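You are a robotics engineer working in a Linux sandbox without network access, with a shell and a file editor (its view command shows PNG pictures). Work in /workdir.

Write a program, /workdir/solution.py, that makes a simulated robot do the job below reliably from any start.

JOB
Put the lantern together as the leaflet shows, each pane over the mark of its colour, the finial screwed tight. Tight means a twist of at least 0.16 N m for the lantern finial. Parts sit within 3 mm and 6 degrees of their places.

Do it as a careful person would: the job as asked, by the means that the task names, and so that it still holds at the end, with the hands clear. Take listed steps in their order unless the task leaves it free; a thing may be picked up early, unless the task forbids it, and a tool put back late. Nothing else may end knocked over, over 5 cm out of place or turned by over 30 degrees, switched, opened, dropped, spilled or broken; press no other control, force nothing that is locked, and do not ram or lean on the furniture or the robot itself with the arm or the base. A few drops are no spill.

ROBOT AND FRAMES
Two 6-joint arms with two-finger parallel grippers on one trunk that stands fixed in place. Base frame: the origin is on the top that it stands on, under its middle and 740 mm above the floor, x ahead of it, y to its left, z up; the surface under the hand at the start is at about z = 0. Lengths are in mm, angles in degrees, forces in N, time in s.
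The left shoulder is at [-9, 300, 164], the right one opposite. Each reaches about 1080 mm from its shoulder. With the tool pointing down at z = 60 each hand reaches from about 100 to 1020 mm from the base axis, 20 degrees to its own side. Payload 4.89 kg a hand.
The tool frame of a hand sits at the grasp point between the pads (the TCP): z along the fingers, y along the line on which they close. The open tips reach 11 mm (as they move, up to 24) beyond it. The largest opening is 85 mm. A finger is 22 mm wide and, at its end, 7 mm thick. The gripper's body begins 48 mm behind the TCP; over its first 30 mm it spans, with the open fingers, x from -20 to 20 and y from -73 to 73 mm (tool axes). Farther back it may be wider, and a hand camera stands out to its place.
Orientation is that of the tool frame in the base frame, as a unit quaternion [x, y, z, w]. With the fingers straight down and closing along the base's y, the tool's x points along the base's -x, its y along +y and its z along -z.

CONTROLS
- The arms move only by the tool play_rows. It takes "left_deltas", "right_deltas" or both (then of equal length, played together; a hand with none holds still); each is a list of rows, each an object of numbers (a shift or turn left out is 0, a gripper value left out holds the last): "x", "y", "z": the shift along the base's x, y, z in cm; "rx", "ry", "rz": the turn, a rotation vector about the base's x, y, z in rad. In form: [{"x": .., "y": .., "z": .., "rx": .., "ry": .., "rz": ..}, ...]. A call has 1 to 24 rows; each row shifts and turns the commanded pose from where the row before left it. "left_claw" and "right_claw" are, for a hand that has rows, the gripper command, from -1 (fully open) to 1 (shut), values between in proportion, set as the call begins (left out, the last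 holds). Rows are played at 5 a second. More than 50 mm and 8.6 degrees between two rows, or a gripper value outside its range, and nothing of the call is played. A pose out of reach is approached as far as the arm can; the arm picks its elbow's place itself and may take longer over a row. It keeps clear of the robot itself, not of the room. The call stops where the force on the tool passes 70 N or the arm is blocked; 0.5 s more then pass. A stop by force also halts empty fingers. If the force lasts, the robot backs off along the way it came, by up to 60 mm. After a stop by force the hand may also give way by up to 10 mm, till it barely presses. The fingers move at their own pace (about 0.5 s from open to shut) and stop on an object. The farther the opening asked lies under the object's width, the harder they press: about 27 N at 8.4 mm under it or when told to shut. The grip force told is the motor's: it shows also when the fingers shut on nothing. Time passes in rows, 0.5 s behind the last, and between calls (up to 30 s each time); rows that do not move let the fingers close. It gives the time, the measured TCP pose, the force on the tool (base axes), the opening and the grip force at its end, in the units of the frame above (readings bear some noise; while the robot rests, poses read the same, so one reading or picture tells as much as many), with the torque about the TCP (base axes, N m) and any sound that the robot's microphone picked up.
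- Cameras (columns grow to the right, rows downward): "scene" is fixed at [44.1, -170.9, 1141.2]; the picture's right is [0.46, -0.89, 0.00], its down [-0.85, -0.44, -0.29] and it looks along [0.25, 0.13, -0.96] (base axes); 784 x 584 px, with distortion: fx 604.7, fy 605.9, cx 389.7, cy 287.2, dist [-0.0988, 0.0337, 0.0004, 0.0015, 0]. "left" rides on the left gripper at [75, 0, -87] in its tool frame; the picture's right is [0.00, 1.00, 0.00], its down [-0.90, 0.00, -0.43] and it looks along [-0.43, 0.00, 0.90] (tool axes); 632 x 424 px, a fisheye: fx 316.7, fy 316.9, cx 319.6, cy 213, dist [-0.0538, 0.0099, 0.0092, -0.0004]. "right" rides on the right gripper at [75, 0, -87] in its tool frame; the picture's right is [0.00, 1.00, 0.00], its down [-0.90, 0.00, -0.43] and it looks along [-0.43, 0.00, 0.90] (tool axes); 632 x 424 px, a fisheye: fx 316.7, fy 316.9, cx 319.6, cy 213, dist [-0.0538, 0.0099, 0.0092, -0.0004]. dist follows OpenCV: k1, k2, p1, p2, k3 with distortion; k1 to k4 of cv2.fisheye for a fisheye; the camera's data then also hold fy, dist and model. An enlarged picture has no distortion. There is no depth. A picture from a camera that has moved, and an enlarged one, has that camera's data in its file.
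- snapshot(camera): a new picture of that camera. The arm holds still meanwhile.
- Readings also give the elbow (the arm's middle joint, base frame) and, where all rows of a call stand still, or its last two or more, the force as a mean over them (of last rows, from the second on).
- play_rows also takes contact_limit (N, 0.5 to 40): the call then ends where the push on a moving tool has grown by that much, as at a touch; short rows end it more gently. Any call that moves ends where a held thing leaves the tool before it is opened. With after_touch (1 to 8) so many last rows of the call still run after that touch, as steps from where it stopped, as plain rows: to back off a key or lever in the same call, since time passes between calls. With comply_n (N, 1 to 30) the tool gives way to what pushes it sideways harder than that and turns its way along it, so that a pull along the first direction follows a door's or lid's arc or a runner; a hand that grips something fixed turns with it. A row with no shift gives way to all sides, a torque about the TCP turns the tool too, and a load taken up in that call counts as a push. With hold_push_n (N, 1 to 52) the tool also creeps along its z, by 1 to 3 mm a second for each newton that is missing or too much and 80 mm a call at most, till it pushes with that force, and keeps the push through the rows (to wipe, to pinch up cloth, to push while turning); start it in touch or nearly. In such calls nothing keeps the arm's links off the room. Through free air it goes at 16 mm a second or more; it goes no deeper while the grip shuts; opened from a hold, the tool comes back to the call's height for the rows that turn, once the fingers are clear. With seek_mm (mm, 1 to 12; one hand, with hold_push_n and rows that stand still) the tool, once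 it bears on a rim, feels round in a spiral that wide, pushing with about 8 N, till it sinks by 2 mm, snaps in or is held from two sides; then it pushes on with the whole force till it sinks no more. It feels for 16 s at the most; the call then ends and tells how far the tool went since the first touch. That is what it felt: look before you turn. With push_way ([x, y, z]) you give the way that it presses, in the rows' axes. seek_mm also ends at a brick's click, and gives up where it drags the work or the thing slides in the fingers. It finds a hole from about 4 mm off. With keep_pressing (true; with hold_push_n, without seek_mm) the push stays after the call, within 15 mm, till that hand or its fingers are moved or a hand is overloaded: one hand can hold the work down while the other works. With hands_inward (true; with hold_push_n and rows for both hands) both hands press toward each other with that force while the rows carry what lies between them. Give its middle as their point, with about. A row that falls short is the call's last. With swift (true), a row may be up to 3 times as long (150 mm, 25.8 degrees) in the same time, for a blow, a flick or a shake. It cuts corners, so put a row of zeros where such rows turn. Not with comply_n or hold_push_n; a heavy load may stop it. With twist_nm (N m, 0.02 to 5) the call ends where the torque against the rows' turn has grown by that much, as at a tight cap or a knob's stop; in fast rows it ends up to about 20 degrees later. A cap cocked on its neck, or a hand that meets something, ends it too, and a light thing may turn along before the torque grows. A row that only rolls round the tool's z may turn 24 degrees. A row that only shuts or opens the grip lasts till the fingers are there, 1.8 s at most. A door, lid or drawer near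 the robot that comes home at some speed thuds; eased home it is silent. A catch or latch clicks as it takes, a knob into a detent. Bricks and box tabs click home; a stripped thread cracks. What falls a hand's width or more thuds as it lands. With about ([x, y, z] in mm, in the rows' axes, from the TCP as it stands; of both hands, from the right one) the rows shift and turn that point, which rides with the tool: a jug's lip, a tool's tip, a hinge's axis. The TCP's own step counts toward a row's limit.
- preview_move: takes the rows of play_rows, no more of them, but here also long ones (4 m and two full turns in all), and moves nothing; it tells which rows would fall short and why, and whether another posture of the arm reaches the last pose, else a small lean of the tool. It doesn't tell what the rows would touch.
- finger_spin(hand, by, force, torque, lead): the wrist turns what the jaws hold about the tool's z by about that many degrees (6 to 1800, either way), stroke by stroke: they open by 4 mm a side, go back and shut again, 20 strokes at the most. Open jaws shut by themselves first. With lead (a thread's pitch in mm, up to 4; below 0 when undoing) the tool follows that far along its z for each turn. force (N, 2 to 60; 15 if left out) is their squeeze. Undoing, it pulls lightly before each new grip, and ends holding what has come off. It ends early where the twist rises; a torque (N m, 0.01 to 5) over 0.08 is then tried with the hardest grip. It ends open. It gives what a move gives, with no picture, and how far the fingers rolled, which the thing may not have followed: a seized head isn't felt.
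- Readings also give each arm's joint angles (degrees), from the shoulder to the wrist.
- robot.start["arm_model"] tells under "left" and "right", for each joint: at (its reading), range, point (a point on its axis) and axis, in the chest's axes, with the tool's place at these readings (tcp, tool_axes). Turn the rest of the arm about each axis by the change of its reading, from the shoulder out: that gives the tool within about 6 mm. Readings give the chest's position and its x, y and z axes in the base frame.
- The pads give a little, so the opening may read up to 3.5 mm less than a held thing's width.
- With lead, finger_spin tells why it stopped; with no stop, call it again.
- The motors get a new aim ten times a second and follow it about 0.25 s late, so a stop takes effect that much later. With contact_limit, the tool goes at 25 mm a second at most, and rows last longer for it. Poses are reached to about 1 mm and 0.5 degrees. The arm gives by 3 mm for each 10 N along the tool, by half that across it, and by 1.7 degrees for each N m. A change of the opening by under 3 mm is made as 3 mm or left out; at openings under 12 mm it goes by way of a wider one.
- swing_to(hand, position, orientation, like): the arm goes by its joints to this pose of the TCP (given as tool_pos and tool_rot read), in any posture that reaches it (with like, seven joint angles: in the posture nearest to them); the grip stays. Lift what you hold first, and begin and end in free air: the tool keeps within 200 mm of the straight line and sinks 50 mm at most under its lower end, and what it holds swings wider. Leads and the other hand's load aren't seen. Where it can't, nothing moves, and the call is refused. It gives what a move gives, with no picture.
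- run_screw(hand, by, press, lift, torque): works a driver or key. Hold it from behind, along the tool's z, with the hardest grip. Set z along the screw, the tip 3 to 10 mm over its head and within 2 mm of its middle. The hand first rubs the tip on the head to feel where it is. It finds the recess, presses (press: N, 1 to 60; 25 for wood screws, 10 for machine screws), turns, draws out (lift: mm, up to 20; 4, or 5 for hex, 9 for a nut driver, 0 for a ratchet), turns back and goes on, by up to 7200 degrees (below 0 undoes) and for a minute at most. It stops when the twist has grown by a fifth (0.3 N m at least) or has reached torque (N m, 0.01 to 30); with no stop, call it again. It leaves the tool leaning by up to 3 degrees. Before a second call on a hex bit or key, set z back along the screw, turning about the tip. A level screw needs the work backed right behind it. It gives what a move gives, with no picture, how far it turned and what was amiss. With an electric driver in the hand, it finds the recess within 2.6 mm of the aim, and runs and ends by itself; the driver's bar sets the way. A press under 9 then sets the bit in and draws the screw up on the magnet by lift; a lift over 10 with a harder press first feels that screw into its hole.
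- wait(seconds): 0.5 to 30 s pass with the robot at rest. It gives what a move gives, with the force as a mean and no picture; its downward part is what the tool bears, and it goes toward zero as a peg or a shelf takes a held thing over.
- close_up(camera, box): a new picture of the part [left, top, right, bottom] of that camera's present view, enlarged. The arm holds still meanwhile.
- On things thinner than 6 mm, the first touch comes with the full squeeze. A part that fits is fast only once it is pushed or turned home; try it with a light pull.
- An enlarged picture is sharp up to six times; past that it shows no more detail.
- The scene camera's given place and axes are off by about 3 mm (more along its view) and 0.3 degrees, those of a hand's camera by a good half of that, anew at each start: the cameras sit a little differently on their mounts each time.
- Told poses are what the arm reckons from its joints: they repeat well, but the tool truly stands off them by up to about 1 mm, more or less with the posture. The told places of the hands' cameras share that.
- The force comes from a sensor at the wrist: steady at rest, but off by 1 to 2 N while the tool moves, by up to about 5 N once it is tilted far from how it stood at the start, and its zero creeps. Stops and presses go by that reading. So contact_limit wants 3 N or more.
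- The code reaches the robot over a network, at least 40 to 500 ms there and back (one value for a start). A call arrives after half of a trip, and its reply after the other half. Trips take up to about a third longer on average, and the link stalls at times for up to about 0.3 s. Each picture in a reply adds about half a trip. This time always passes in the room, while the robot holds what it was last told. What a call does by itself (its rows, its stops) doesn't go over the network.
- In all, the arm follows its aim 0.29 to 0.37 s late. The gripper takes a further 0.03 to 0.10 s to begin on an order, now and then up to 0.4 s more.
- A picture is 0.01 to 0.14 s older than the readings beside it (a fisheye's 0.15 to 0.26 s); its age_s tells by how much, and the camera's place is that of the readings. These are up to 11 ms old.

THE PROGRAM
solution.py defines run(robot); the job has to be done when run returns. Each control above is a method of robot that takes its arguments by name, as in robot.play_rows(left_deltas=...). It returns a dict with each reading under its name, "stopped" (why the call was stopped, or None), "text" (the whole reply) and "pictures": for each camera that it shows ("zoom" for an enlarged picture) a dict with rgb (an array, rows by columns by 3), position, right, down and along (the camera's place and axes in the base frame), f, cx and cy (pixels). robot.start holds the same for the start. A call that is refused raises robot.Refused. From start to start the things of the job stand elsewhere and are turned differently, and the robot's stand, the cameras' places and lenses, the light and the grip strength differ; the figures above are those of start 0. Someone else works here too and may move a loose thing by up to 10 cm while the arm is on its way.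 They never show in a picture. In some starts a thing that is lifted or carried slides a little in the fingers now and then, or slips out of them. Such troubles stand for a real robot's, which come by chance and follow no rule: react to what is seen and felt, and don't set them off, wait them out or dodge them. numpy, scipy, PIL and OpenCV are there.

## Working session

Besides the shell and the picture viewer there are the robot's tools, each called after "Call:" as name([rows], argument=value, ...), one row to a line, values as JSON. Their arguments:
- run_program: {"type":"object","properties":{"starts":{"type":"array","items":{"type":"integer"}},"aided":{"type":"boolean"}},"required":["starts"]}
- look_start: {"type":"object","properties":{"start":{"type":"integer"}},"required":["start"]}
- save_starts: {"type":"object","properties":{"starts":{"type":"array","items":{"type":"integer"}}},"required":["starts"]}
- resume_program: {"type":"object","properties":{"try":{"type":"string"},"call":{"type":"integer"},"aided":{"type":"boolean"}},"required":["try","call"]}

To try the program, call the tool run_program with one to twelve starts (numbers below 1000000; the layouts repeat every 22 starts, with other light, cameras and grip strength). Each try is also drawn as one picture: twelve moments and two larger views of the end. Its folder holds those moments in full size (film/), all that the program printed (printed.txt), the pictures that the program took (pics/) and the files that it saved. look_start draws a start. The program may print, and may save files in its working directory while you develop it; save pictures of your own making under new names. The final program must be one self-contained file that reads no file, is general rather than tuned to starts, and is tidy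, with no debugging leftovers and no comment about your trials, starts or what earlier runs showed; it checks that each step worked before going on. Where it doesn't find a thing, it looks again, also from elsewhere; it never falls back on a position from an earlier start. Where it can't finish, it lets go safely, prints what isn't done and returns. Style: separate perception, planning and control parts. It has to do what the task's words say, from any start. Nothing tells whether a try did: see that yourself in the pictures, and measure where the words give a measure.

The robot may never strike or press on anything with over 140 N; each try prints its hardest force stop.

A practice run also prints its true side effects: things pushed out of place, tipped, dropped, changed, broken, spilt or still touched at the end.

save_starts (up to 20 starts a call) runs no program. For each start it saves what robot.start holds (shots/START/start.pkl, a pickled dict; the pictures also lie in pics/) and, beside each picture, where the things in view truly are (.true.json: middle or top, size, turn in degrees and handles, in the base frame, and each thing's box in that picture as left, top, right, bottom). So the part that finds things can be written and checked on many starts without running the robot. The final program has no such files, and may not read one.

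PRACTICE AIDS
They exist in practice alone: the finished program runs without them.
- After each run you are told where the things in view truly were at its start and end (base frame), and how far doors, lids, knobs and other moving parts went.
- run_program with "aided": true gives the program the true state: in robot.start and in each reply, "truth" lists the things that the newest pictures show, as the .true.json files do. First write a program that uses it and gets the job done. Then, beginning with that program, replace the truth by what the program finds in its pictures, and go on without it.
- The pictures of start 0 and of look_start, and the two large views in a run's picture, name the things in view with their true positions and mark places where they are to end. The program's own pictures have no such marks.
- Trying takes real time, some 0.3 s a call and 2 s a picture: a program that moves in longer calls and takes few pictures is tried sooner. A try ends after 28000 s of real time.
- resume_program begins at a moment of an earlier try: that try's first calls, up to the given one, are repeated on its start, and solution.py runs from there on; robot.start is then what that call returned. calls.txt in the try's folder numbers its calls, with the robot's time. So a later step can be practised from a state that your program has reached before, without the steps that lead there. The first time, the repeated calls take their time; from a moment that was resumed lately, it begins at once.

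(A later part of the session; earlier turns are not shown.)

Call:
run_program(starts=[416,417,418,419,420,421,422,423,424,425,428,433], aided=true)

```text
start 416: the program ran to its end; ended at 1285 s after 388 calls; force stops 0; side effects: none; picture: runs/050_start416/film.png
truly, at the start (base frame, mm): lantern frame middle [238.0, 114.0, 58.0], turned 76.0 degrees; lantern pane middle [307.0, -137.0, 58.0], turned 18.0 degrees; lantern pane middle [256.0, 328.0, 58.0], turned 14.0 degrees; lantern roof middle [311.0, 629.0, 61.0], turned -99.0 degrees; lantern pane middle [267.0, 281.0, 58.0], turned 14.0 degrees; lantern pane middle [292.0, -91.0, 58.0], turned 18.0 degrees; lantern candle middle [185.0, -287.0, 36.0], turned -93.0 degrees; lantern pane middle [245.0, 375.0, 58.0], turned 14.0 degrees; lantern pane middle [322.0, -182.0, 58.0], turned 18.0 degrees; lantern pane middle [233.0, 421.0, 58.0], turned 14.0 degrees; candle cup middle [106.0, -255.0, 15.0], turned -161.0 degrees; lantern dome middle [274.0, -377.0, 17.0], turned 142.0 degrees; lantern pane middle [337.0, -228.0, 58.0], turned 18.0 degrees; lantern finial middle [450.0, -117.0, 13.0], turned 177.0 degrees; leaflet middle [625.0, 198.0, 133.0], turned -97.0 degrees; pane holder middle [315.0, -160.0, 14.0], turned -72.0 degrees
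truly, at the end (base frame, mm): lantern frame middle [238.0, 114.0, 58.0], turned 76.0 degrees; lantern pane middle [298.0, 99.0, 70.0], turned 76.0 degrees; lantern pane middle [206.0, 167.0, 70.0], turned 31.0 degrees; lantern roof middle [238.0, 114.0, 168.0], turned 121.0 degrees; lantern pane middle [177.0, 129.0, 70.0], turned 76.0 degrees; lantern pane middle [185.0, 83.0, 70.0], turned 121.0 degrees; lantern candle middle [238.0, 114.0, 65.0], turned -32.0 degrees; lantern pane middle [254.0, 173.0, 70.0], turned -14.0 degrees; lantern pane middle [269.0, 60.0, 70.0], turned 31.0 degrees; lantern pane middle [291.0, 145.0, 70.0], turned -59.0 degrees; candle cup middle [238.0, 114.0, 39.0], turned -163.0 degrees; lantern dome middle [238.0, 113.0, 199.0], turned 145.0 degrees; lantern pane middle [222.0, 55.0, 70.0], turned -14.0 degrees; lantern finial middle [238.0, 114.0, 235.0], turned 58.0 degrees; leaflet middle [625.0, 198.0, 133.0], turned -97.0 degrees; pane holder middle [250.0, 351.0, 14.0], turned -76.0 degrees

start 417: the program ran to its end; ended at 1327 s after 417 calls; force stops 0; side effects: none; picture: runs/050_start417/film.png
truly, at the start (base frame, mm): lantern frame middle [270.0, -105.0, 58.0], turned -145.0 degrees; lantern pane middle [299.0, -299.0, 58.0], turned -3.0 degrees; lantern pane middle [319.0, 131.0, 58.0], turned -8.0 degrees; lantern roof middle [230.0, 420.0, 61.0], turned -166.0 degrees; lantern pane middle [313.0, 83.0, 58.0], turned -8.0 degrees; lantern pane middle [302.0, -251.0, 58.0], turned -3.0 degrees; lantern candle middle [385.0, -318.0, 36.0], turned 22.0 degrees; lantern pane middle [325.0, 178.0, 58.0], turned -8.0 degrees; lantern pane middle [296.0, -347.0, 58.0], turned -3.0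 degrees; lantern pane middle [332.0, 226.0, 58.0], turned -8.0 degrees; candle cup middle [205.0, -316.0, 15.0], turned 27.0 degrees; lantern dome middle [323.0, -616.0, 17.0], turned -71.0 degrees; lantern pane middle [294.0, -395.0, 58.0], turned -3.0 degrees; lantern finial middle [280.0, -471.0, 13.0], turned -6.0 degrees; leaflet middle [559.0, -208.0, 133.0], turned -83.0 degrees; pane holder middle [322.0, 154.0, 14.0], turned -98.0 degrees
truly, at the end (base frame, mm): lantern frame middle [270.0, -105.0, 58.0], turned -145.0 degrees; lantern pane middle [306.0, -156.0, 70.0], turned 35.0 degrees; lantern pane middle [281.0, -44.0, 70.0], turned -10.0 degrees; lantern roof middle [270.0, -105.0, 168.0], turned 124.0 degrees; lantern pane middle [235.0, -53.0, 70.0], turned 35.0 degrees; lantern pane middle [331.0, -116.0, 70.0], turned 80.0 degrees; lantern candle middle [270.0, -104.0, 65.0], turned 89.0 degrees; lantern pane middle [322.0, -70.0, 70.0], turned -55.0 degrees; lantern pane middle [259.0, -166.0, 70.0], turned -10.0 degrees; lantern pane middle [209.0, -94.0, 70.0], turned 80.0 degrees; candle cup middle [270.0, -104.0, 39.0], turned 31.0 degrees; lantern dome middle [270.0, -106.0, 199.0], turned 19.0 degrees; lantern pane middle [219.0, -140.0, 70.0], turned -55.0 degrees; lantern finial middle [270.0, -105.0, 235.0], turned 139.0 degrees; leaflet middle [559.0, -208.0, 133.0], turned -83.0 degrees; pane holder middle [298.0, -323.0, 14.0], turned -93.0 degrees

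start 418: the program ran to its end; ended at 1325 s after 374 calls; force stops 0; side effects: none; picture: runs/050_start418/film.png
truly, at the start (base frame, mm): lantern frame middle [326.0, -89.0, 58.0], turned 148.0 degrees; lantern pane middle [238.0, -290.0, 58.0], turned 12.0 degrees; lantern pane middle [359.0, 127.0, 58.0], turned 11.0 degrees; lantern roof middle [186.0, 239.0, 61.0], turned -156.0 degrees; lantern pane middle [369.0, 80.0, 58.0], turned 11.0 degrees; lantern pane middle [228.0, -243.0, 58.0], turned 12.0 degrees; lantern candle middle [245.0, -566.0, 36.0], turned 7.0 degrees; lantern pane middle [350.0, 174.0, 58.0], turned 11.0 degrees; lantern pane middle [248.0, -337.0, 58.0], turned 12.0 degrees; lantern pane middle [341.0, 221.0, 58.0], turned 11.0 degrees; candle cup middle [373.0, -283.0, 15.0], turned -28.0 degrees; lantern dome middle [472.0, -248.0, 17.0], turned -145.0 degrees; lantern pane middle [258.0, -384.0, 58.0], turned 12.0 degrees; lantern finial middle [391.0, -431.0, 13.0], turned -137.0 degrees; leaflet middle [626.0, -106.0, 133.0], turned -89.0 degrees; pane holder middle [355.0, 150.0, 14.0], turned -79.0 degrees
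truly, at the end (base frame, mm): lantern frame middle [326.0, -90.0, 58.0], turned 148.0 degrees; lantern pane middle [293.0, -141.0, 70.0], turned -32.0 degrees; lantern pane middle [387.0, -77.0, 70.0], turned 103.0 degrees; lantern roof middle [326.0, -90.0, 168.0], turned 148.0 degrees; lantern pane middle [360.0, -38.0, 70.0], turned -32.0 degrees; lantern pane middle [340.0, -150.0, 70.0], turned 13.0 degrees; lantern pane middle [274.0, -56.0, 70.0], turned -122.0 degrees; lantern pane middle [267.0, -103.0, 70.0], turned 103.0 degrees; lantern pane middle [314.0, -29.0, 70.0], turned 13.0 degrees; candle cup middle [327.0, -90.0, 39.0], turned -23.0 degrees; lantern dome middle [327.0, -90.0, 199.0], turned -142.0 degrees; lantern pane middle [380.0, -123.0, 70.0], turned 58.0 degrees; lantern finial middle [326.0, -90.0, 235.0], turned -158.0 degrees; pane holder middle [243.0, -313.0, 14.0], turned -78.0 degrees

start 419: the program ran to its end; ended at 1537 s after 430 calls; force stops 0; side effects: none; picture: runs/050_start419/film.png
truly, at the start (base frame, mm): lantern frame middle [188.0, -96.0, 58.0], turned 95.0 degrees; lantern pane middle [202.0, -342.0, 58.0], turned -8.0 degrees; lantern pane middle [189.0, 106.0, 58.0], turned 3.0 degrees; lantern roof middle [272.0, 370.0, 61.0], turned 97.0 degrees; lantern pane middle [191.0, 58.0, 58.0], turned 3.0 degrees; lantern pane middle [208.0, -295.0, 58.0], turned -8.0 degrees; lantern candle middle [309.0, -133.0, 36.0], turned -14.0 degrees; lantern pane middle [186.0, 154.0, 58.0], turned 3.0 degrees; lantern pane middle [196.0, -390.0, 58.0], turned -8.0 degrees; lantern pane middle [184.0, 202.0, 58.0], turned 3.0 degrees; candle cup middle [328.0, -290.0, 15.0], turned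 -146.0 degrees; lantern pane middle [189.0, -437.0, 58.0], turned -8.0 degrees; lantern finial middle [326.0, -610.0, 13.0], turned 41.0 degrees; leaflet middle [549.0, -13.0, 133.0], turned -102.0 degrees
truly, at the end (base frame, mm): lantern frame middle [188.0, -95.0, 58.0], turned 94.0 degrees; lantern pane middle [127.0, -99.0, 70.0], turned 94.0 degrees; lantern pane middle [141.0, -54.0, 70.0], turned 49.0 degrees; lantern roof middle [188.0, -95.0, 168.0], turned 95.0 degrees; lantern pane middle [250.0, -89.0, 70.0], turned -86.0 degrees; lantern pane middle [148.0, -141.0, 70.0], turned -41.0 degrees; lantern candle middle [188.0, -95.0, 65.0], turned -39.0 degrees; lantern pane middle [183.0, -32.0, 70.0], turned 4.0 degrees; lantern pane middle [236.0, -135.0, 70.0], turned 49.0 degrees; lantern pane middle [228.0, -47.0, 70.0], turned -40.0 degrees; candle cup middle [189.0, -95.0, 39.0], turned -173.0 degrees; lantern dome middle [188.0, -95.0, 199.0], turned -166.0 degrees; lantern pane middle [193.0, -157.0, 70.0], turned 4.0 degrees; lantern finial middle [188.0, -95.0, 235.0], turned -105.0 degrees

start 420: the program ran to its end; ended at 1341 s after 397 calls; force stops 0; side effects: none; picture: runs/050_start420/film.png
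truly, at the start (base frame, mm): lantern frame middle [286.0, -203.0, 58.0], turned -144.0 degrees; lantern pane middle [270.0, -415.0, 58.0], turned -2.0 degrees; lantern pane middle [351.0, -3.0, 58.0], turned 14.0 degrees; lantern roof middle [186.0, 151.0, 61.0], turned 0.0 degrees; lantern pane middle [363.0, -50.0, 58.0], turned 14.0 degrees; lantern pane middle [272.0, -367.0, 58.0], turned -2.0 degrees; lantern candle middle [196.0, -604.0, 36.0], turned 70.0 degrees; lantern pane middle [339.0, 43.0, 58.0], turned 14.0 degrees; lantern pane middle [268.0, -463.0, 58.0], turned -2.0 degrees; lantern pane middle [327.0, 90.0, 58.0], turned 14.0 degrees; candle cup middle [364.0, -516.0, 15.0], turned 56.0 degrees; lantern dome middle [387.0, -745.0, 17.0], turned -25.0 degrees; lantern pane middle [266.0, -511.0, 58.0], turned -2.0 degrees; lantern finial middle [371.0, -599.0, 13.0], turned -151.0 degrees; leaflet middle [531.0, -102.0, 133.0], turned -86.0 degrees; pane holder middle [345.0, 20.0, 14.0], turned -76.0 degrees
truly, at the end (base frame, mm): lantern frame middle [286.0, -203.0, 58.0], turned -144.0 degrees; lantern pane middle [323.0, -253.0, 70.0], turned 36.0 degrees; lantern pane middle [296.0, -141.0, 70.0], turned -9.0 degrees; lantern roof middle [286.0, -203.0, 168.0], turned -55.0 degrees; lantern pane middle [250.0, -152.0, 70.0], turned 36.0 degrees; lantern pane middle [225.0, -193.0, 70.0], turned -99.0 degrees; lantern candle middle [286.0, -203.0, 65.0], turned 122.0 degrees; lantern pane middle [336.0, -167.0, 70.0], turned -54.0 degrees; lantern pane middle [277.0, -265.0, 70.0], turned -9.0 degrees; lantern pane middle [347.0, -211.0, 70.0], turned 81.0 degrees; candle cup middle [286.0, -203.0, 39.0], turned 101.0 degrees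; lantern dome middle [286.0, -203.0, 199.0], turned 70.0 degrees; lantern pane middle [237.0, -240.0, 70.0], turned -54.0 degrees; lantern finial middle [286.0, -203.0, 235.0], turned 37.0 degrees; pane holder middle [269.0, -439.0, 14.0], turned -92.0 degrees; leaflet middle [531.0, -102.0, 133.0], turned -86.0 degrees
red pane: it slipped out of the fingers
roof: it slipped out of the fingers

start 421: the program ran to its end; ended at 1240 s after 372 calls; force stops 0; side effects: none; picture: runs/050_start421/film.png
truly, at the start (base frame, mm): lantern frame middle [404.0, 7.0, 58.0], turned 4.0 degrees; lantern pane middle [138.0, -178.0, 58.0], turned 23.0 degrees; lantern pane middle [246.0, 109.0, 58.0], turned 8.0 degrees; lantern roof middle [359.0, 456.0, 61.0], turned -108.0 degrees; lantern pane middle [253.0, 62.0, 58.0], turned 8.0 degrees; lantern pane middle [120.0, -133.0, 58.0], turned 23.0 degrees; lantern candle middle [369.0, -303.0, 36.0], turned 153.0 degrees; lantern pane middle [240.0, 157.0, 58.0], turned 8.0 degrees; lantern pane middle [157.0, -222.0, 58.0], turned 23.0 degrees; lantern pane middle [233.0, 204.0, 58.0], turned 8.0 degrees; candle cup middle [362.0, -426.0, 15.0], turned -70.0 degrees; lantern dome middle [323.0, -125.0, 17.0], turned -3.0 degrees; lantern pane middle [175.0, -266.0, 58.0], turned 23.0 degrees; lantern finial middle [497.0, -372.0, 13.0], turned -56.0 degrees; leaflet middle [648.0, -33.0, 133.0], turned -91.0 degrees
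truly, at the end (base frame, mm): lantern frame middle [404.0, 7.0, 58.0], turned 4.0 degrees; lantern pane middle [408.0, -54.0, 70.0], turned 5.0 degrees; lantern pane middle [446.0, 54.0, 70.0], turned -40.0 degrees; lantern roof middle [405.0, 7.0, 168.0], turned -176.0 degrees; lantern pane middle [400.0, 69.0, 70.0], turned 4.0 degrees; lantern pane middle [452.0, -34.0, 70.0], turned 49.0 degrees; lantern candle middle [405.0, 5.0, 65.0], turned 175.0 degrees; lantern pane middle [343.0, 2.0, 70.0], turned -86.0 degrees; lantern pane middle [364.0, -41.0, 70.0], turned 139.0 degrees; lantern pane middle [357.0, 48.0, 70.0], turned 49.0 degrees; candle cup middle [405.0, 6.0, 39.0], turned 5.0 degrees; lantern dome middle [405.0, 6.0, 199.0], turned 29.0 degrees; lantern pane middle [467.0, 11.0, 70.0], turned 94.0 degrees; lantern finial middle [405.0, 6.0, 235.0], turned 32.0 degrees

start 422: the program ran to its end; ended at 1332 s after 380 calls; force stops 0; side effects: none; picture: runs/050_start422/film.png
truly, at the start (base frame, mm): lantern frame middle [304.0, -140.0, 58.0], turned 58.0 degrees; lantern pane middle [324.0, -355.0, 58.0], turned 28.0 degrees; lantern pane middle [288.0, 61.0, 58.0], turned -7.0 degrees; lantern roof middle [355.0, 335.0, 61.0], turned 87.0 degrees; lantern pane middle [282.0, 13.0, 58.0], turned -7.0 degrees; lantern pane middle [302.0, -313.0, 58.0], turned 28.0 degrees; lantern candle middle [196.0, -361.0, 36.0], turned 25.0 degrees; lantern pane middle [294.0, 108.0, 58.0], turned -7.0 degrees; lantern pane middle [347.0, -397.0, 58.0], turned 28.0 degrees; lantern pane middle [300.0, 156.0, 58.0], turned -7.0 degrees; candle cup middle [187.0, -581.0, 15.0], turned 129.0 degrees; lantern dome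 middle [472.0, -647.0, 17.0], turned 51.0 degrees; lantern pane middle [369.0, -440.0, 58.0], turned 28.0 degrees; lantern finial middle [258.0, -634.0, 13.0], turned -7.0 degrees; leaflet middle [585.0, -106.0, 133.0], turned -93.0 degrees; pane holder middle [336.0, -376.0, 14.0], turned -62.0 degrees
truly, at the end (base frame, mm): lantern frame middle [305.0, -140.0, 58.0], turned 58.0 degrees; lantern pane middle [253.0, -108.0, 70.0], turned 58.0 degrees; lantern pane middle [292.0, -80.0, 70.0], turned 13.0 degrees; lantern roof middle [305.0, -140.0, 168.0], turned 102.0 degrees; lantern pane middle [357.0, -174.0, 70.0], turned 58.0 degrees; lantern pane middle [365.0, -127.0, 70.0], turned 103.0 degrees; lantern candle middle [305.0, -140.0, 65.0], turned 22.0 degrees; lantern pane middle [338.0, -88.0, 70.0], turned -32.0 degrees; lantern pane middle [319.0, -201.0, 70.0], turned 13.0 degrees; lantern pane middle [244.0, -154.0, 70.0], turned -77.0 degrees; candle cup middle [305.0, -140.0, 39.0], turned -144.0 degrees; lantern dome middle [304.0, -141.0, 199.0], turned 130.0 degrees; lantern pane middle [272.0, -193.0, 70.0], turned -32.0 degrees; lantern finial middle [305.0, -140.0, 235.0], turned -143.0 degrees; pane holder middle [336.0, -376.0, 14.0], turned -62.0 degrees

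start 423: the program ran to its end; ended at 1616 s after 459 calls; force stops 0; side effects: none; picture: runs/050_start423/film.png
truly, at the start (base frame, mm): lantern frame middle [287.0, 85.0, 58.0], turned -95.0 degrees; lantern pane middle [340.0, -95.0, 58.0], turned -11.0 degrees; lantern pane middle [205.0, 276.0, 58.0], turned -10.0 degrees; lantern roof middle [363.0, 527.0, 61.0], turned -8.0 degrees; lantern pane middle [196.0, 229.0, 58.0], turned -10.0 degrees; lantern pane middle [349.0, -47.0, 58.0], turned -11.0 degrees; lantern candle middle [198.0, -367.0, 36.0], turned 54.0 degrees; lantern pane middle [213.0, 323.0, 58.0], turned -10.0 degrees; lantern pane middle [331.0, -142.0, 58.0], turned -11.0 degrees; lantern pane middle [222.0, 370.0, 58.0], turned -10.0 degrees; candle cup middle [519.0, -87.0, 15.0], turned -39.0 degrees; lantern dome middle [300.0, -390.0, 17.0], turned -73.0 degrees; lantern pane middle [323.0, -189.0, 58.0], turned -11.0 degrees; lantern finial middle [115.0, -183.0, 13.0], turned 64.0 degrees; leaflet middle [607.0, 186.0, 133.0], turned -82.0 degrees; pane holder middle [336.0, -118.0, 14.0], turned -101.0 degrees
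truly, at the end (base frame, mm): lantern frame middle [287.0, 86.0, 58.0], turned -95.0 degrees; lantern pane middle [247.0, 134.0, 70.0], turned -140.0 degrees; lantern roof middle [287.0, 86.0, 168.0], turned -51.0 degrees; lantern pane middle [225.0, 92.0, 70.0], turned -95.0 degrees; lantern pane middle [240.0, 47.0, 70.0], turned -50.0 degrees; lantern pane middle [293.0, 148.0, 70.0], turned -5.0 degrees; lantern pane middle [328.0, 39.0, 70.0], turned 40.0 degrees; lantern pane middle [334.0, 127.0, 70.0], turned -50.0 degrees; lantern dome middle [286.0, 86.0, 199.0], turned -64.0 degrees; lantern pane middle [283.0, 25.0, 70.0], turned -5.0 degrees; lantern finial middle [287.0, 86.0, 235.0], turned -32.0 degrees; leaflet middle [607.0, 186.0, 133.0], turned -82.0 degrees
roof: the fingers did not close on it
roof: the roof is not where it was
finial: it slipped out of the fingers
finial: it slipped out of the fingers

start 424: the program ran to its end; ended at 1135 s after 358 calls; force stops 0; side effects: none; picture: runs/050_start424/film.png
truly, at the start (base frame, mm): lantern frame middle [313.0, 198.0, 58.0], turned 6.0 degrees; lantern pane middle [249.0, 21.0, 58.0], turned 36.0 degrees; lantern pane middle [388.0, 386.0, 58.0], turned 9.0 degrees; lantern roof middle [305.0, 673.0, 61.0], turned 93.0 degrees; lantern pane middle [396.0, 339.0, 58.0], turned 9.0 degrees; lantern pane middle [221.0, 60.0, 58.0], turned 36.0 degrees; lantern candle middle [166.0, -269.0, 36.0], turned 171.0 degrees; lantern pane middle [381.0, 434.0, 58.0], turned 9.0 degrees; lantern pane middle [277.0, -18.0, 58.0], turned 36.0 degrees; lantern pane middle [374.0, 481.0, 58.0], turned 9.0 degrees; candle cup middle [414.0, -194.0, 15.0], turned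 87.0 degrees; lantern dome middle [334.0, -322.0, 17.0], turned 4.0 degrees; lantern pane middle [305.0, -57.0, 58.0], turned 36.0 degrees; lantern finial middle [493.0, -6.0, 13.0], turned -3.0 degrees; leaflet middle [607.0, 317.0, 133.0], turned -108.0 degrees; pane holder middle [385.0, 410.0, 14.0], turned -81.0 degrees
truly, at the end (base frame, mm): lantern frame middle [314.0, 198.0, 58.0], turned 6.0 degrees; lantern pane middle [320.0, 136.0, 70.0], turned 6.0 degrees; lantern pane middle [275.0, 149.0, 70.0], turned -39.0 degrees; lantern roof middle [314.0, 197.0, 168.0], turned 7.0 degrees; lantern pane middle [308.0, 259.0, 70.0], turned 6.0 degrees; lantern pane middle [363.0, 158.0, 70.0], turned 51.0 degrees; lantern pane middle [253.0, 192.0, 70.0], turned -84.0 degrees; lantern pane middle [352.0, 245.0, 70.0], turned 141.0 degrees; lantern pane middle [266.0, 236.0, 70.0], turned 51.0 degrees; candle cup middle [314.0, 198.0, 39.0], turned 136.0 degrees; lantern dome middle [313.0, 197.0, 199.0], turned 86.0 degrees; lantern pane middle [375.0, 203.0, 70.0], turned 96.0 degrees; lantern finial middle [314.0, 197.0, 235.0], turned 144.0 degrees; leaflet middle [607.0, 317.0, 133.0], turned -108.0 degrees; pane holder middle [385.0, 410.0, 14.0], turned -81.0 degrees

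start 425: the program ran to its end; ended at 3096 s after 861 calls; force stops 0; side effects: none; picture: runs/050_start425/film.png
truly, at the start (base frame, mm): lantern frame middle [243.0, 174.0, 58.0], turned -86.0 degrees; lantern pane middle [280.0, 3.0, 58.0], turned -3.0 degrees; lantern pane middle [187.0, 360.0, 58.0], turned -16.0 degrees; lantern roof middle [193.0, 654.0, 61.0], turned 84.0 degrees; lantern pane middle [174.0, 313.0, 58.0], turned -16.0 degrees; lantern pane middle [282.0, 51.0, 58.0], turned -3.0 degrees; lantern candle middle [324.0, -238.0, 36.0], turned 141.0 degrees; lantern pane middle [200.0, 406.0, 58.0], turned -16.0 degrees; lantern pane middle [278.0, -45.0, 58.0], turned -3.0 degrees; lantern pane middle [213.0, 452.0, 58.0], turned -16.0 degrees; candle cup middle [489.0, -9.0, 15.0], turned -163.0 degrees; lantern dome middle [416.0, -206.0, 17.0], turned 170.0 degrees; lantern pane middle [275.0, -93.0, 58.0], turned -3.0 degrees; lantern finial middle [85.0, -2.0, 13.0], turned -136.0 degrees; leaflet middle [530.0, 323.0, 133.0], turned -93.0 degrees; pane holder middle [279.0, -21.0, 14.0], turned -93.0 degrees
truly, at the end (base frame, mm): lantern frame middle [241.0, 173.0, 58.0], turned -85.0 degrees; lantern pane middle [193.0, 213.0, 70.0], turned -130.0 degrees; lantern roof middle [241.0, 173.0, 168.0], turned 5.0 degrees; lantern pane middle [235.0, 234.0, 70.0], turned -175.0 degrees; lantern pane middle [281.0, 221.0, 70.0], turned -40.0 degrees; lantern dome middle [748.0, -128.0, 19.0], turned 150.0 degrees; leaflet middle [530.0, 323.0, 133.0], turned -93.0 degrees
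cup: it slipped out of the fingers
roof: it slid down in the fingers
dome: it slipped out of the fingers
Stopped: Stuck('no dome is to be found where it can be taken'). Not fitted: dome, finial.

start 428: the program ran to its end; ended at 1342 s after 397 calls; force stops 0; side effects: none; picture: runs/050_start428/film.png
truly, at the start (base frame, mm): lantern frame middle [218.0, 208.0, 58.0], turned 55.0 degrees; lantern pane middle [224.0, -7.0, 58.0], turned -6.0 degrees; lantern pane middle [275.0, 401.0, 58.0], turned 0.0 degrees; lantern roof middle [200.0, 649.0, 61.0], turned 7.0 degrees; lantern pane middle [275.0, 353.0, 58.0], turned 0.0 degrees; lantern pane middle [229.0, 40.0, 58.0], turned -6.0 degrees; lantern candle middle [510.0, -313.0, 36.0], turned 9.0 degrees; lantern pane middle [275.0, 449.0, 58.0], turned 0.0 degrees; lantern pane middle [219.0, -55.0, 58.0], turned -6.0 degrees; lantern pane middle [275.0, 497.0, 58.0], turned 0.0 degrees; candle cup middle [499.0, -39.0, 15.0], turned 178.0 degrees; lantern dome middle [417.0, -226.0, 17.0], turned -39.0 degrees; lantern pane middle [215.0, -103.0, 58.0], turned -6.0 degrees; lantern finial middle [412.0, 8.0, 13.0], turned -43.0 degrees; pane holder middle [275.0, 425.0, 14.0], turned -90.0 degrees; leaflet middle [578.0, 296.0, 133.0], turned -104.0 degrees
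truly, at the end (base frame, mm): lantern frame middle [236.0, 179.0, 58.0], turned 62.0 degrees; lantern pane middle [290.0, 151.0, 70.0], turned 62.0 degrees; lantern pane middle [218.0, 239.0, 70.0], turned -163.0 degrees; lantern roof middle [236.0, 179.0, 168.0], turned -116.0 degrees; lantern pane middle [181.0, 208.0, 70.0], turned 62.0 degrees; lantern pane middle [265.0, 234.0, 70.0], turned -28.0 degrees; lantern pane middle [254.0, 121.0, 70.0], turned 17.0 degrees; lantern dome middle [236.0, 179.0, 199.0], turned -40.0 degrees; lantern pane middle [207.0, 125.0, 70.0], turned -28.0 degrees; lantern finial middle [236.0, 179.0, 235.0], turned 62.0 degrees; leaflet middle [578.0, 296.0, 133.0], turned -104.0 degrees; pane holder middle [275.0, 425.0, 14.0], turned -90.0 degrees
dome: the fingers did not get down to it
dome: the dome is not where it was

start 433: the program ran to its end; ended at 1879 s after 504 calls; force stops 0; side effects: none; picture: runs/050_start433/film.png
truly, at the start (base frame, mm): lantern frame middle [350.0, -89.0, 58.0], turned -61.0 degrees; lantern pane middle [221.0, -293.0, 58.0], turned 3.0 degrees; lantern pane middle [149.0, -14.0, 58.0], turned 3.0 degrees; lantern roof middle [252.0, 408.0, 61.0], turned -31.0 degrees; lantern pane middle [152.0, -62.0, 58.0], turned 3.0 degrees; lantern pane middle [218.0, -245.0, 58.0], turned 3.0 degrees; lantern candle middle [380.0, -342.0, 36.0], turned 100.0 degrees; lantern pane middle [147.0, 34.0, 58.0], turned 3.0 degrees; lantern pane middle [224.0, -341.0, 58.0], turned 3.0 degrees; lantern pane middle [144.0, 82.0, 58.0], turned 3.0 degrees; candle cup middle [301.0, -551.0, 15.0], turned 111.0 degrees; lantern dome middle [380.0, -254.0, 17.0], turned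 11.0 degrees; lantern pane middle [226.0, -389.0, 58.0], turned 3.0 degrees; lantern finial middle [350.0, -487.0, 13.0], turned 172.0 degrees; leaflet middle [583.0, -186.0, 133.0], turned -86.0 degrees
truly, at the end (base frame, mm): lantern frame middle [351.0, -89.0, 58.0], turned -61.0 degrees; lantern pane middle [297.0, -119.0, 70.0], turned 119.0 degrees; lantern pane middle [410.0, -106.0, 70.0], turned 74.0 degrees; lantern roof middle [351.0, -89.0, 168.0], turned -59.0 degrees; lantern pane middle [404.0, -60.0, 70.0], turned -61.0 degrees; lantern pane middle [334.0, -148.0, 70.0], turned -16.0 degrees; lantern pane middle [321.0, -35.0, 70.0], turned 29.0 degrees; lantern pane middle [292.0, -72.0, 70.0], turned 74.0 degrees; lantern pane middle [368.0, -30.0, 70.0], turned -16.0 degrees; lantern dome middle [350.0, -89.0, 199.0], turned 22.0 degrees; lantern pane middle [381.0, -144.0, 70.0], turned 29.0 degrees; lantern finial middle [351.0, -89.0, 235.0], turned 34.0 degrees; leaflet middle [583.0, -186.0, 133.0], turned -86.0 degrees
red pane: it slipped out of the fingers
finial: it slipped out of the fingers
finial: it slipped out of the fingers
```

```bash
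cd /workdir; python3 dev/rev.py runs/050_start425 | tail -60; wc -l src/*.py
```

```text
===== runs/050_start425 [861] END t=4041
[64] survey done; bad searches 7
[71]   STOP play_rows stopped in row 7 (right hand): the held thing left the tool; the commanded pose is now the measured one None
[72]   !slide Setback it slipped out of the fingers
[72]   !_take Setback it slipped out of the fingers
[167]   sink h91.5 red pane
[171]   sink h91.3 red pane
[175]   sink h91.4 red pane
[179]   sink h91.2 red pane
[183]   sink h91.1 red pane
[187]   sink h91.4 red pane
[197]   confirm d[0.3, 0.0, -0.3] red pane [180.6, 167.7, 69.1] yaw94.1 lean0.2 s1.00 p1.00 v0.22 m54 bad pic197 err[-0.4, -1.3, -0.9] T(yaw-86 tilt0)
[239]   sink h5.7 yellow pane
[287]   sink h2.1 green pane
[374]   STOP play_rows stopped in row 5 (left hand): the held thing left the tool; the commanded pose is now the measured one None
[375]   !slide Setback it slid down in the fingers
[375]   !_take Setback it slid down in the fingers
[384]   sink h47.9 roof
[429]   STOP play_rows stopped in row 8 (left hand): the held thing left the tool; the commanded pose is now the measured one None
[430]   !try_to_go Setback it slipped out of the fingers
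[430]   !_place Setback it slipped out of the fingers
[473] PICK none
[480] DRAG none
[480] PICK none
[480] CLEAR none
[670] DRAG none
[670] PICK none
[670] CLEAR none
[675] DRAG none
[675] PICK none
[675] CLEAR none
[858] DRAG none
[858] PICK none
[858] CLEAR none
[858]   !_choose Stuck no dome is to be found where it can be taken
[858]   !fit Stuck no dome is to be found where it can be taken
[64]cup:r [87]cup:r [105]candle:l [128]red:l [150]red:r15 [199]yellow:l [223]yellow:l30~ [247]yellow:l [269]green:l [290]green:r15 [314]blue:l [340]blue:r15 [364]roof:l~ [398]roof:l [419]dome:l
   244 src/a_geometry.py
   184 src/b_parts.py
   367 src/c_vision.py
   129 src/d_eyes.py
   109 src/e_arm.py
   214 src/f_room.py
   277 src/g_plan.py
   181 src/h_control.py
   370 src/i_job.py
  2075 total
```

```bash
cd /workdir; ls runs/050_start425; tail -40 runs/050_start425/log.txt | cut -c1-220; cat runs/050_start425/printed.txt | tail
```

```text
calls.txt
dump.pkl
film
film.png
log.txt
pics
printed.txt
solution.py
[782]   fallen1 dome [341.7, -519.3, 23.5] yaw131.0 lean112.6 s0.48 p1.00 v1.00 m10 bad pic782 err[-406.3, -391.3, 4.5] T(yaw150 tilt140)
[783]   fallen1 dome [227.0, -513.0, 21.2] yaw88.2 lean107.1 s0.44 p0.97 v0.89 m8 bad pic783 err[-521.0, -385.0, 2.2] T(yaw150 tilt140)
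[784]   fallen1 dome [297.5, -759.4, 21.1] yaw26.5 lean125.1 s0.57 p1.00 v0.38 m15 GOOD pic784 err[-450.5, -631.4, 2.1] T(yaw150 tilt140)
[787]   fallen1 dome [723.0, -104.5, 46.6] yaw130.8 lean143.4 s0.69 p0.92 v1.00 m110 GOOD pic787 err[-25.0, 23.5, 27.6] T(yaw150 tilt140)
[788]   fallen1 dome [355.3, 862.2, 24.3] yaw29.4 lean54.6 s0.36 p0.61 v1.00 m-4 bad pic788 err[-392.7, 990.2, 5.3] T(yaw150 tilt140)
[789]   fallen1 dome [422.4, 882.9, 24.5] yaw89.4 lean32.8 s0.32 p0.93 v1.00 m-17 bad pic789 err[-325.6, 1010.9, 5.5] T(yaw150 tilt140)
[798]   fallen3 dome [750.4, -93.0, 19.1] yaw172.2 lean132.3 s0.30 p0.00 v0.74 m-3 bad pic791 err[2.4, 35.0, 0.1] T(yaw150 tilt140)
[798]   fallen3 dome [746.9, -123.3, 21.1] yaw89.2 lean70.8 s0.54 p0.33 v0.22 m3 bad pic795 err[-1.1, 4.7, 2.1] T(yaw150 tilt140)
[798]   fallen3 dome [755.5, -111.2, 19.3] yaw37.0 lean118.8 s0.31 p0.02 v0.43 m-2 bad pic798 err[7.5, 16.8, 0.3] T(yaw150 tilt140)
[802]   fallen1 dome [-93.1, 650.5, 22.2] yaw-149.6 lean36.5 s0.37 p0.96 v1.00 m-8 bad pic802 err[-841.1, 778.5, 3.2] T(yaw150 tilt140)
[803]   fallen1 dome [-97.8, 717.6, 19.2] yaw-170.3 lean156.7 s0.43 p0.95 v1.00 m7 bad pic803 err[-845.8, 845.6, 0.2] T(yaw150 tilt140)
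[804]   fallen1 dome [-97.2, 595.5, 20.4] yaw139.5 lean25.8 s0.42 p0.95 v1.00 m3 bad pic804 err[-845.2, 723.5, 1.4] T(yaw150 tilt140)
[807]   fallen1 dome [233.0, -501.1, 21.4] yaw22.3 lean130.9 s0.44 p0.99 v1.00 m6 bad pic807 err[-515.0, -373.1, 2.4] T(yaw150 tilt140)
[808]   fallen1 dome [336.5, -494.7, 21.1] yaw143.2 lean126.9 s0.36 p0.87 v1.00 m-8 bad pic808 err[-411.5, -366.7, 2.1] T(yaw150 tilt140)
[809]   fallen1 dome [-108.5, 648.4, 25.6] yaw174.3 lean58.7 s0.56 p0.69 v0.68 m21 GOOD pic809 err[-856.5, 776.4, 6.6] T(yaw150 tilt140)
[817]   fallen3 dome [-122.1, 652.8, 23.6] yaw-46.7 lean83.9 s0.19 p0.43 v1.00 m-16 bad pic812 err[-870.1, 780.8, 4.6] T(yaw150 tilt140)
[817]   fallen3 dome [-102.5, 653.2, 24.1] yaw99.8 lean90.6 s0.21 p0.29 v1.00 m-13 bad pic815 err[-850.5, 781.2, 5.1] T(yaw150 tilt140)
[817]   fallen3 dome [-111.3, 664.2, 28.2] yaw179.3 lean101.8 s0.24 p0.44 v1.00 m-18 bad pic817 err[-859.3, 792.2, 9.2] T(yaw150 tilt140)
[821]   fallen1 dome [704.4, -104.7, 46.4] yaw121.9 lean142.2 s0.63 p0.94 v1.00 m89 GOOD pic821 err[-43.6, 23.3, 27.4] T(yaw150 tilt140)
[822]   fallen1 dome [-87.5, 728.9, 20.7] yaw-0.9 lean122.5 s0.61 p0.66 v0.61 m23 GOOD pic822 err[-835.5, 856.9, 1.7] T(yaw150 tilt140)
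[823]   fallen1 dome [279.1, 891.8, 21.3] yaw-36.1 lean122.3 s0.34 p0.92 v1.00 m-8 bad pic823 err[-468.9, 1019.8, 2.3] T(yaw150 tilt140)
[834]   fallen3 dome [737.7, -109.9, 23.4] yaw147.8 lean110.3 s0.20 p0.26 v0.47 m-6 bad pic825 err[-10.3, 18.1, 4.4] T(yaw150 tilt140)
[834]   fallen3 dome [726.2, -94.6, 25.0] yaw-2.0 lean88.4 s0.10 p0.00 v0.87 m-9 bad pic829 err[-21.8, 33.4, 6.0] T(yaw150 tilt140)
[834]   fallen3 dome [706.5, -107.5, 25.7] yaw24.2 lean74.3 s0.08 p0.00 v0.96 m-9 bad pic834 err[-41.5, 20.5, 6.7] T(yaw150 tilt140)
[840]   fallen1 dome [-95.2, 600.7, 25.8] yaw102.4 lean71.3 s0.36 p0.96 v1.00 m-9 bad pic840 err[-843.2, 728.7, 6.8] T(yaw150 tilt140)
[841]   fallen1 dome [-107.6, 772.6, 19.4] yaw150.6 lean139.7 s0.42 p0.97 v1.00 m4 bad pic841 err[-855.6, 900.6, 0.4] T(yaw150 tilt140)
[842]   fallen1 dome [-97.4, 668.2, 20.9] yaw-81.1 lean114.1 s0.37 p0.93 v1.00 m-7 bad pic842 err[-845.4, 796.2, 1.9] T(yaw150 tilt140)
[845]   fallen1 dome [-118.9, 463.8, 26.6] yaw-94.4 lean80.5 s0.35 p0.63 v1.00 m-10 bad pic845 err[-866.9, 591.8, 7.6] T(yaw150 tilt140)
[846]   fallen1 dome [-111.0, 525.6, 24.1] yaw-45.7 lean104.6 s0.37 p0.55 v1.00 m-2 bad pic846 err[-859.0, 653.6, 5.1] T(yaw150 tilt140)
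[847]   fallen1 dome [-97.1, 46.2, 24.5] yaw-171.1 lean50.4 s0.32 p0.80 v0.68 m-7 bad pic847 err[-845.1, 174.2, 5.5] T(yaw150 tilt140)
[851]   fallen1 dome [-85.7, 625.1, 19.9] yaw179.4 lean141.3 s0.38 p0.81 v1.00 m-4 bad pic851 err[-833.7, 753.1, 0.9] T(yaw150 tilt140)
[852]   fallen1 dome [-96.0, 512.9, 24.2] yaw52.2 lean113.5 s0.43 p0.66 v1.00 m4 bad pic852 err[-844.0, 640.9, 5.2] T(yaw150 tilt140)
[853]   fallen1 dome [-87.9, 188.1, 19.6] yaw-0.8 lean130.9 s0.45 p0.78 v0.91 m12 bad pic853 err[-835.9, 316.1, 0.6] T(yaw150 tilt140)
[858]   measure dome [747.6, -128.4, 18.4] yaw131.6 lean140.6 s1.00 p1.00 v1.00 m189 GOOD pic858 err[-0.4, -0.4, -0.6] T(yaw150 tilt140)
[858] DRAG none
[858] PICK none
[858] CLEAR none
[858]   !_choose Stuck no dome is to be found where it can be taken
[858]   !fit Stuck no dome is to be found where it can be taken
[861] END t=4041
cup: it slipped out of the fingers
roof: it slid down in the fingers
dome: it slipped out of the fingers
Stopped: Stuck('no dome is to be found where it can be taken'). Not fitted: dome, finial.
```

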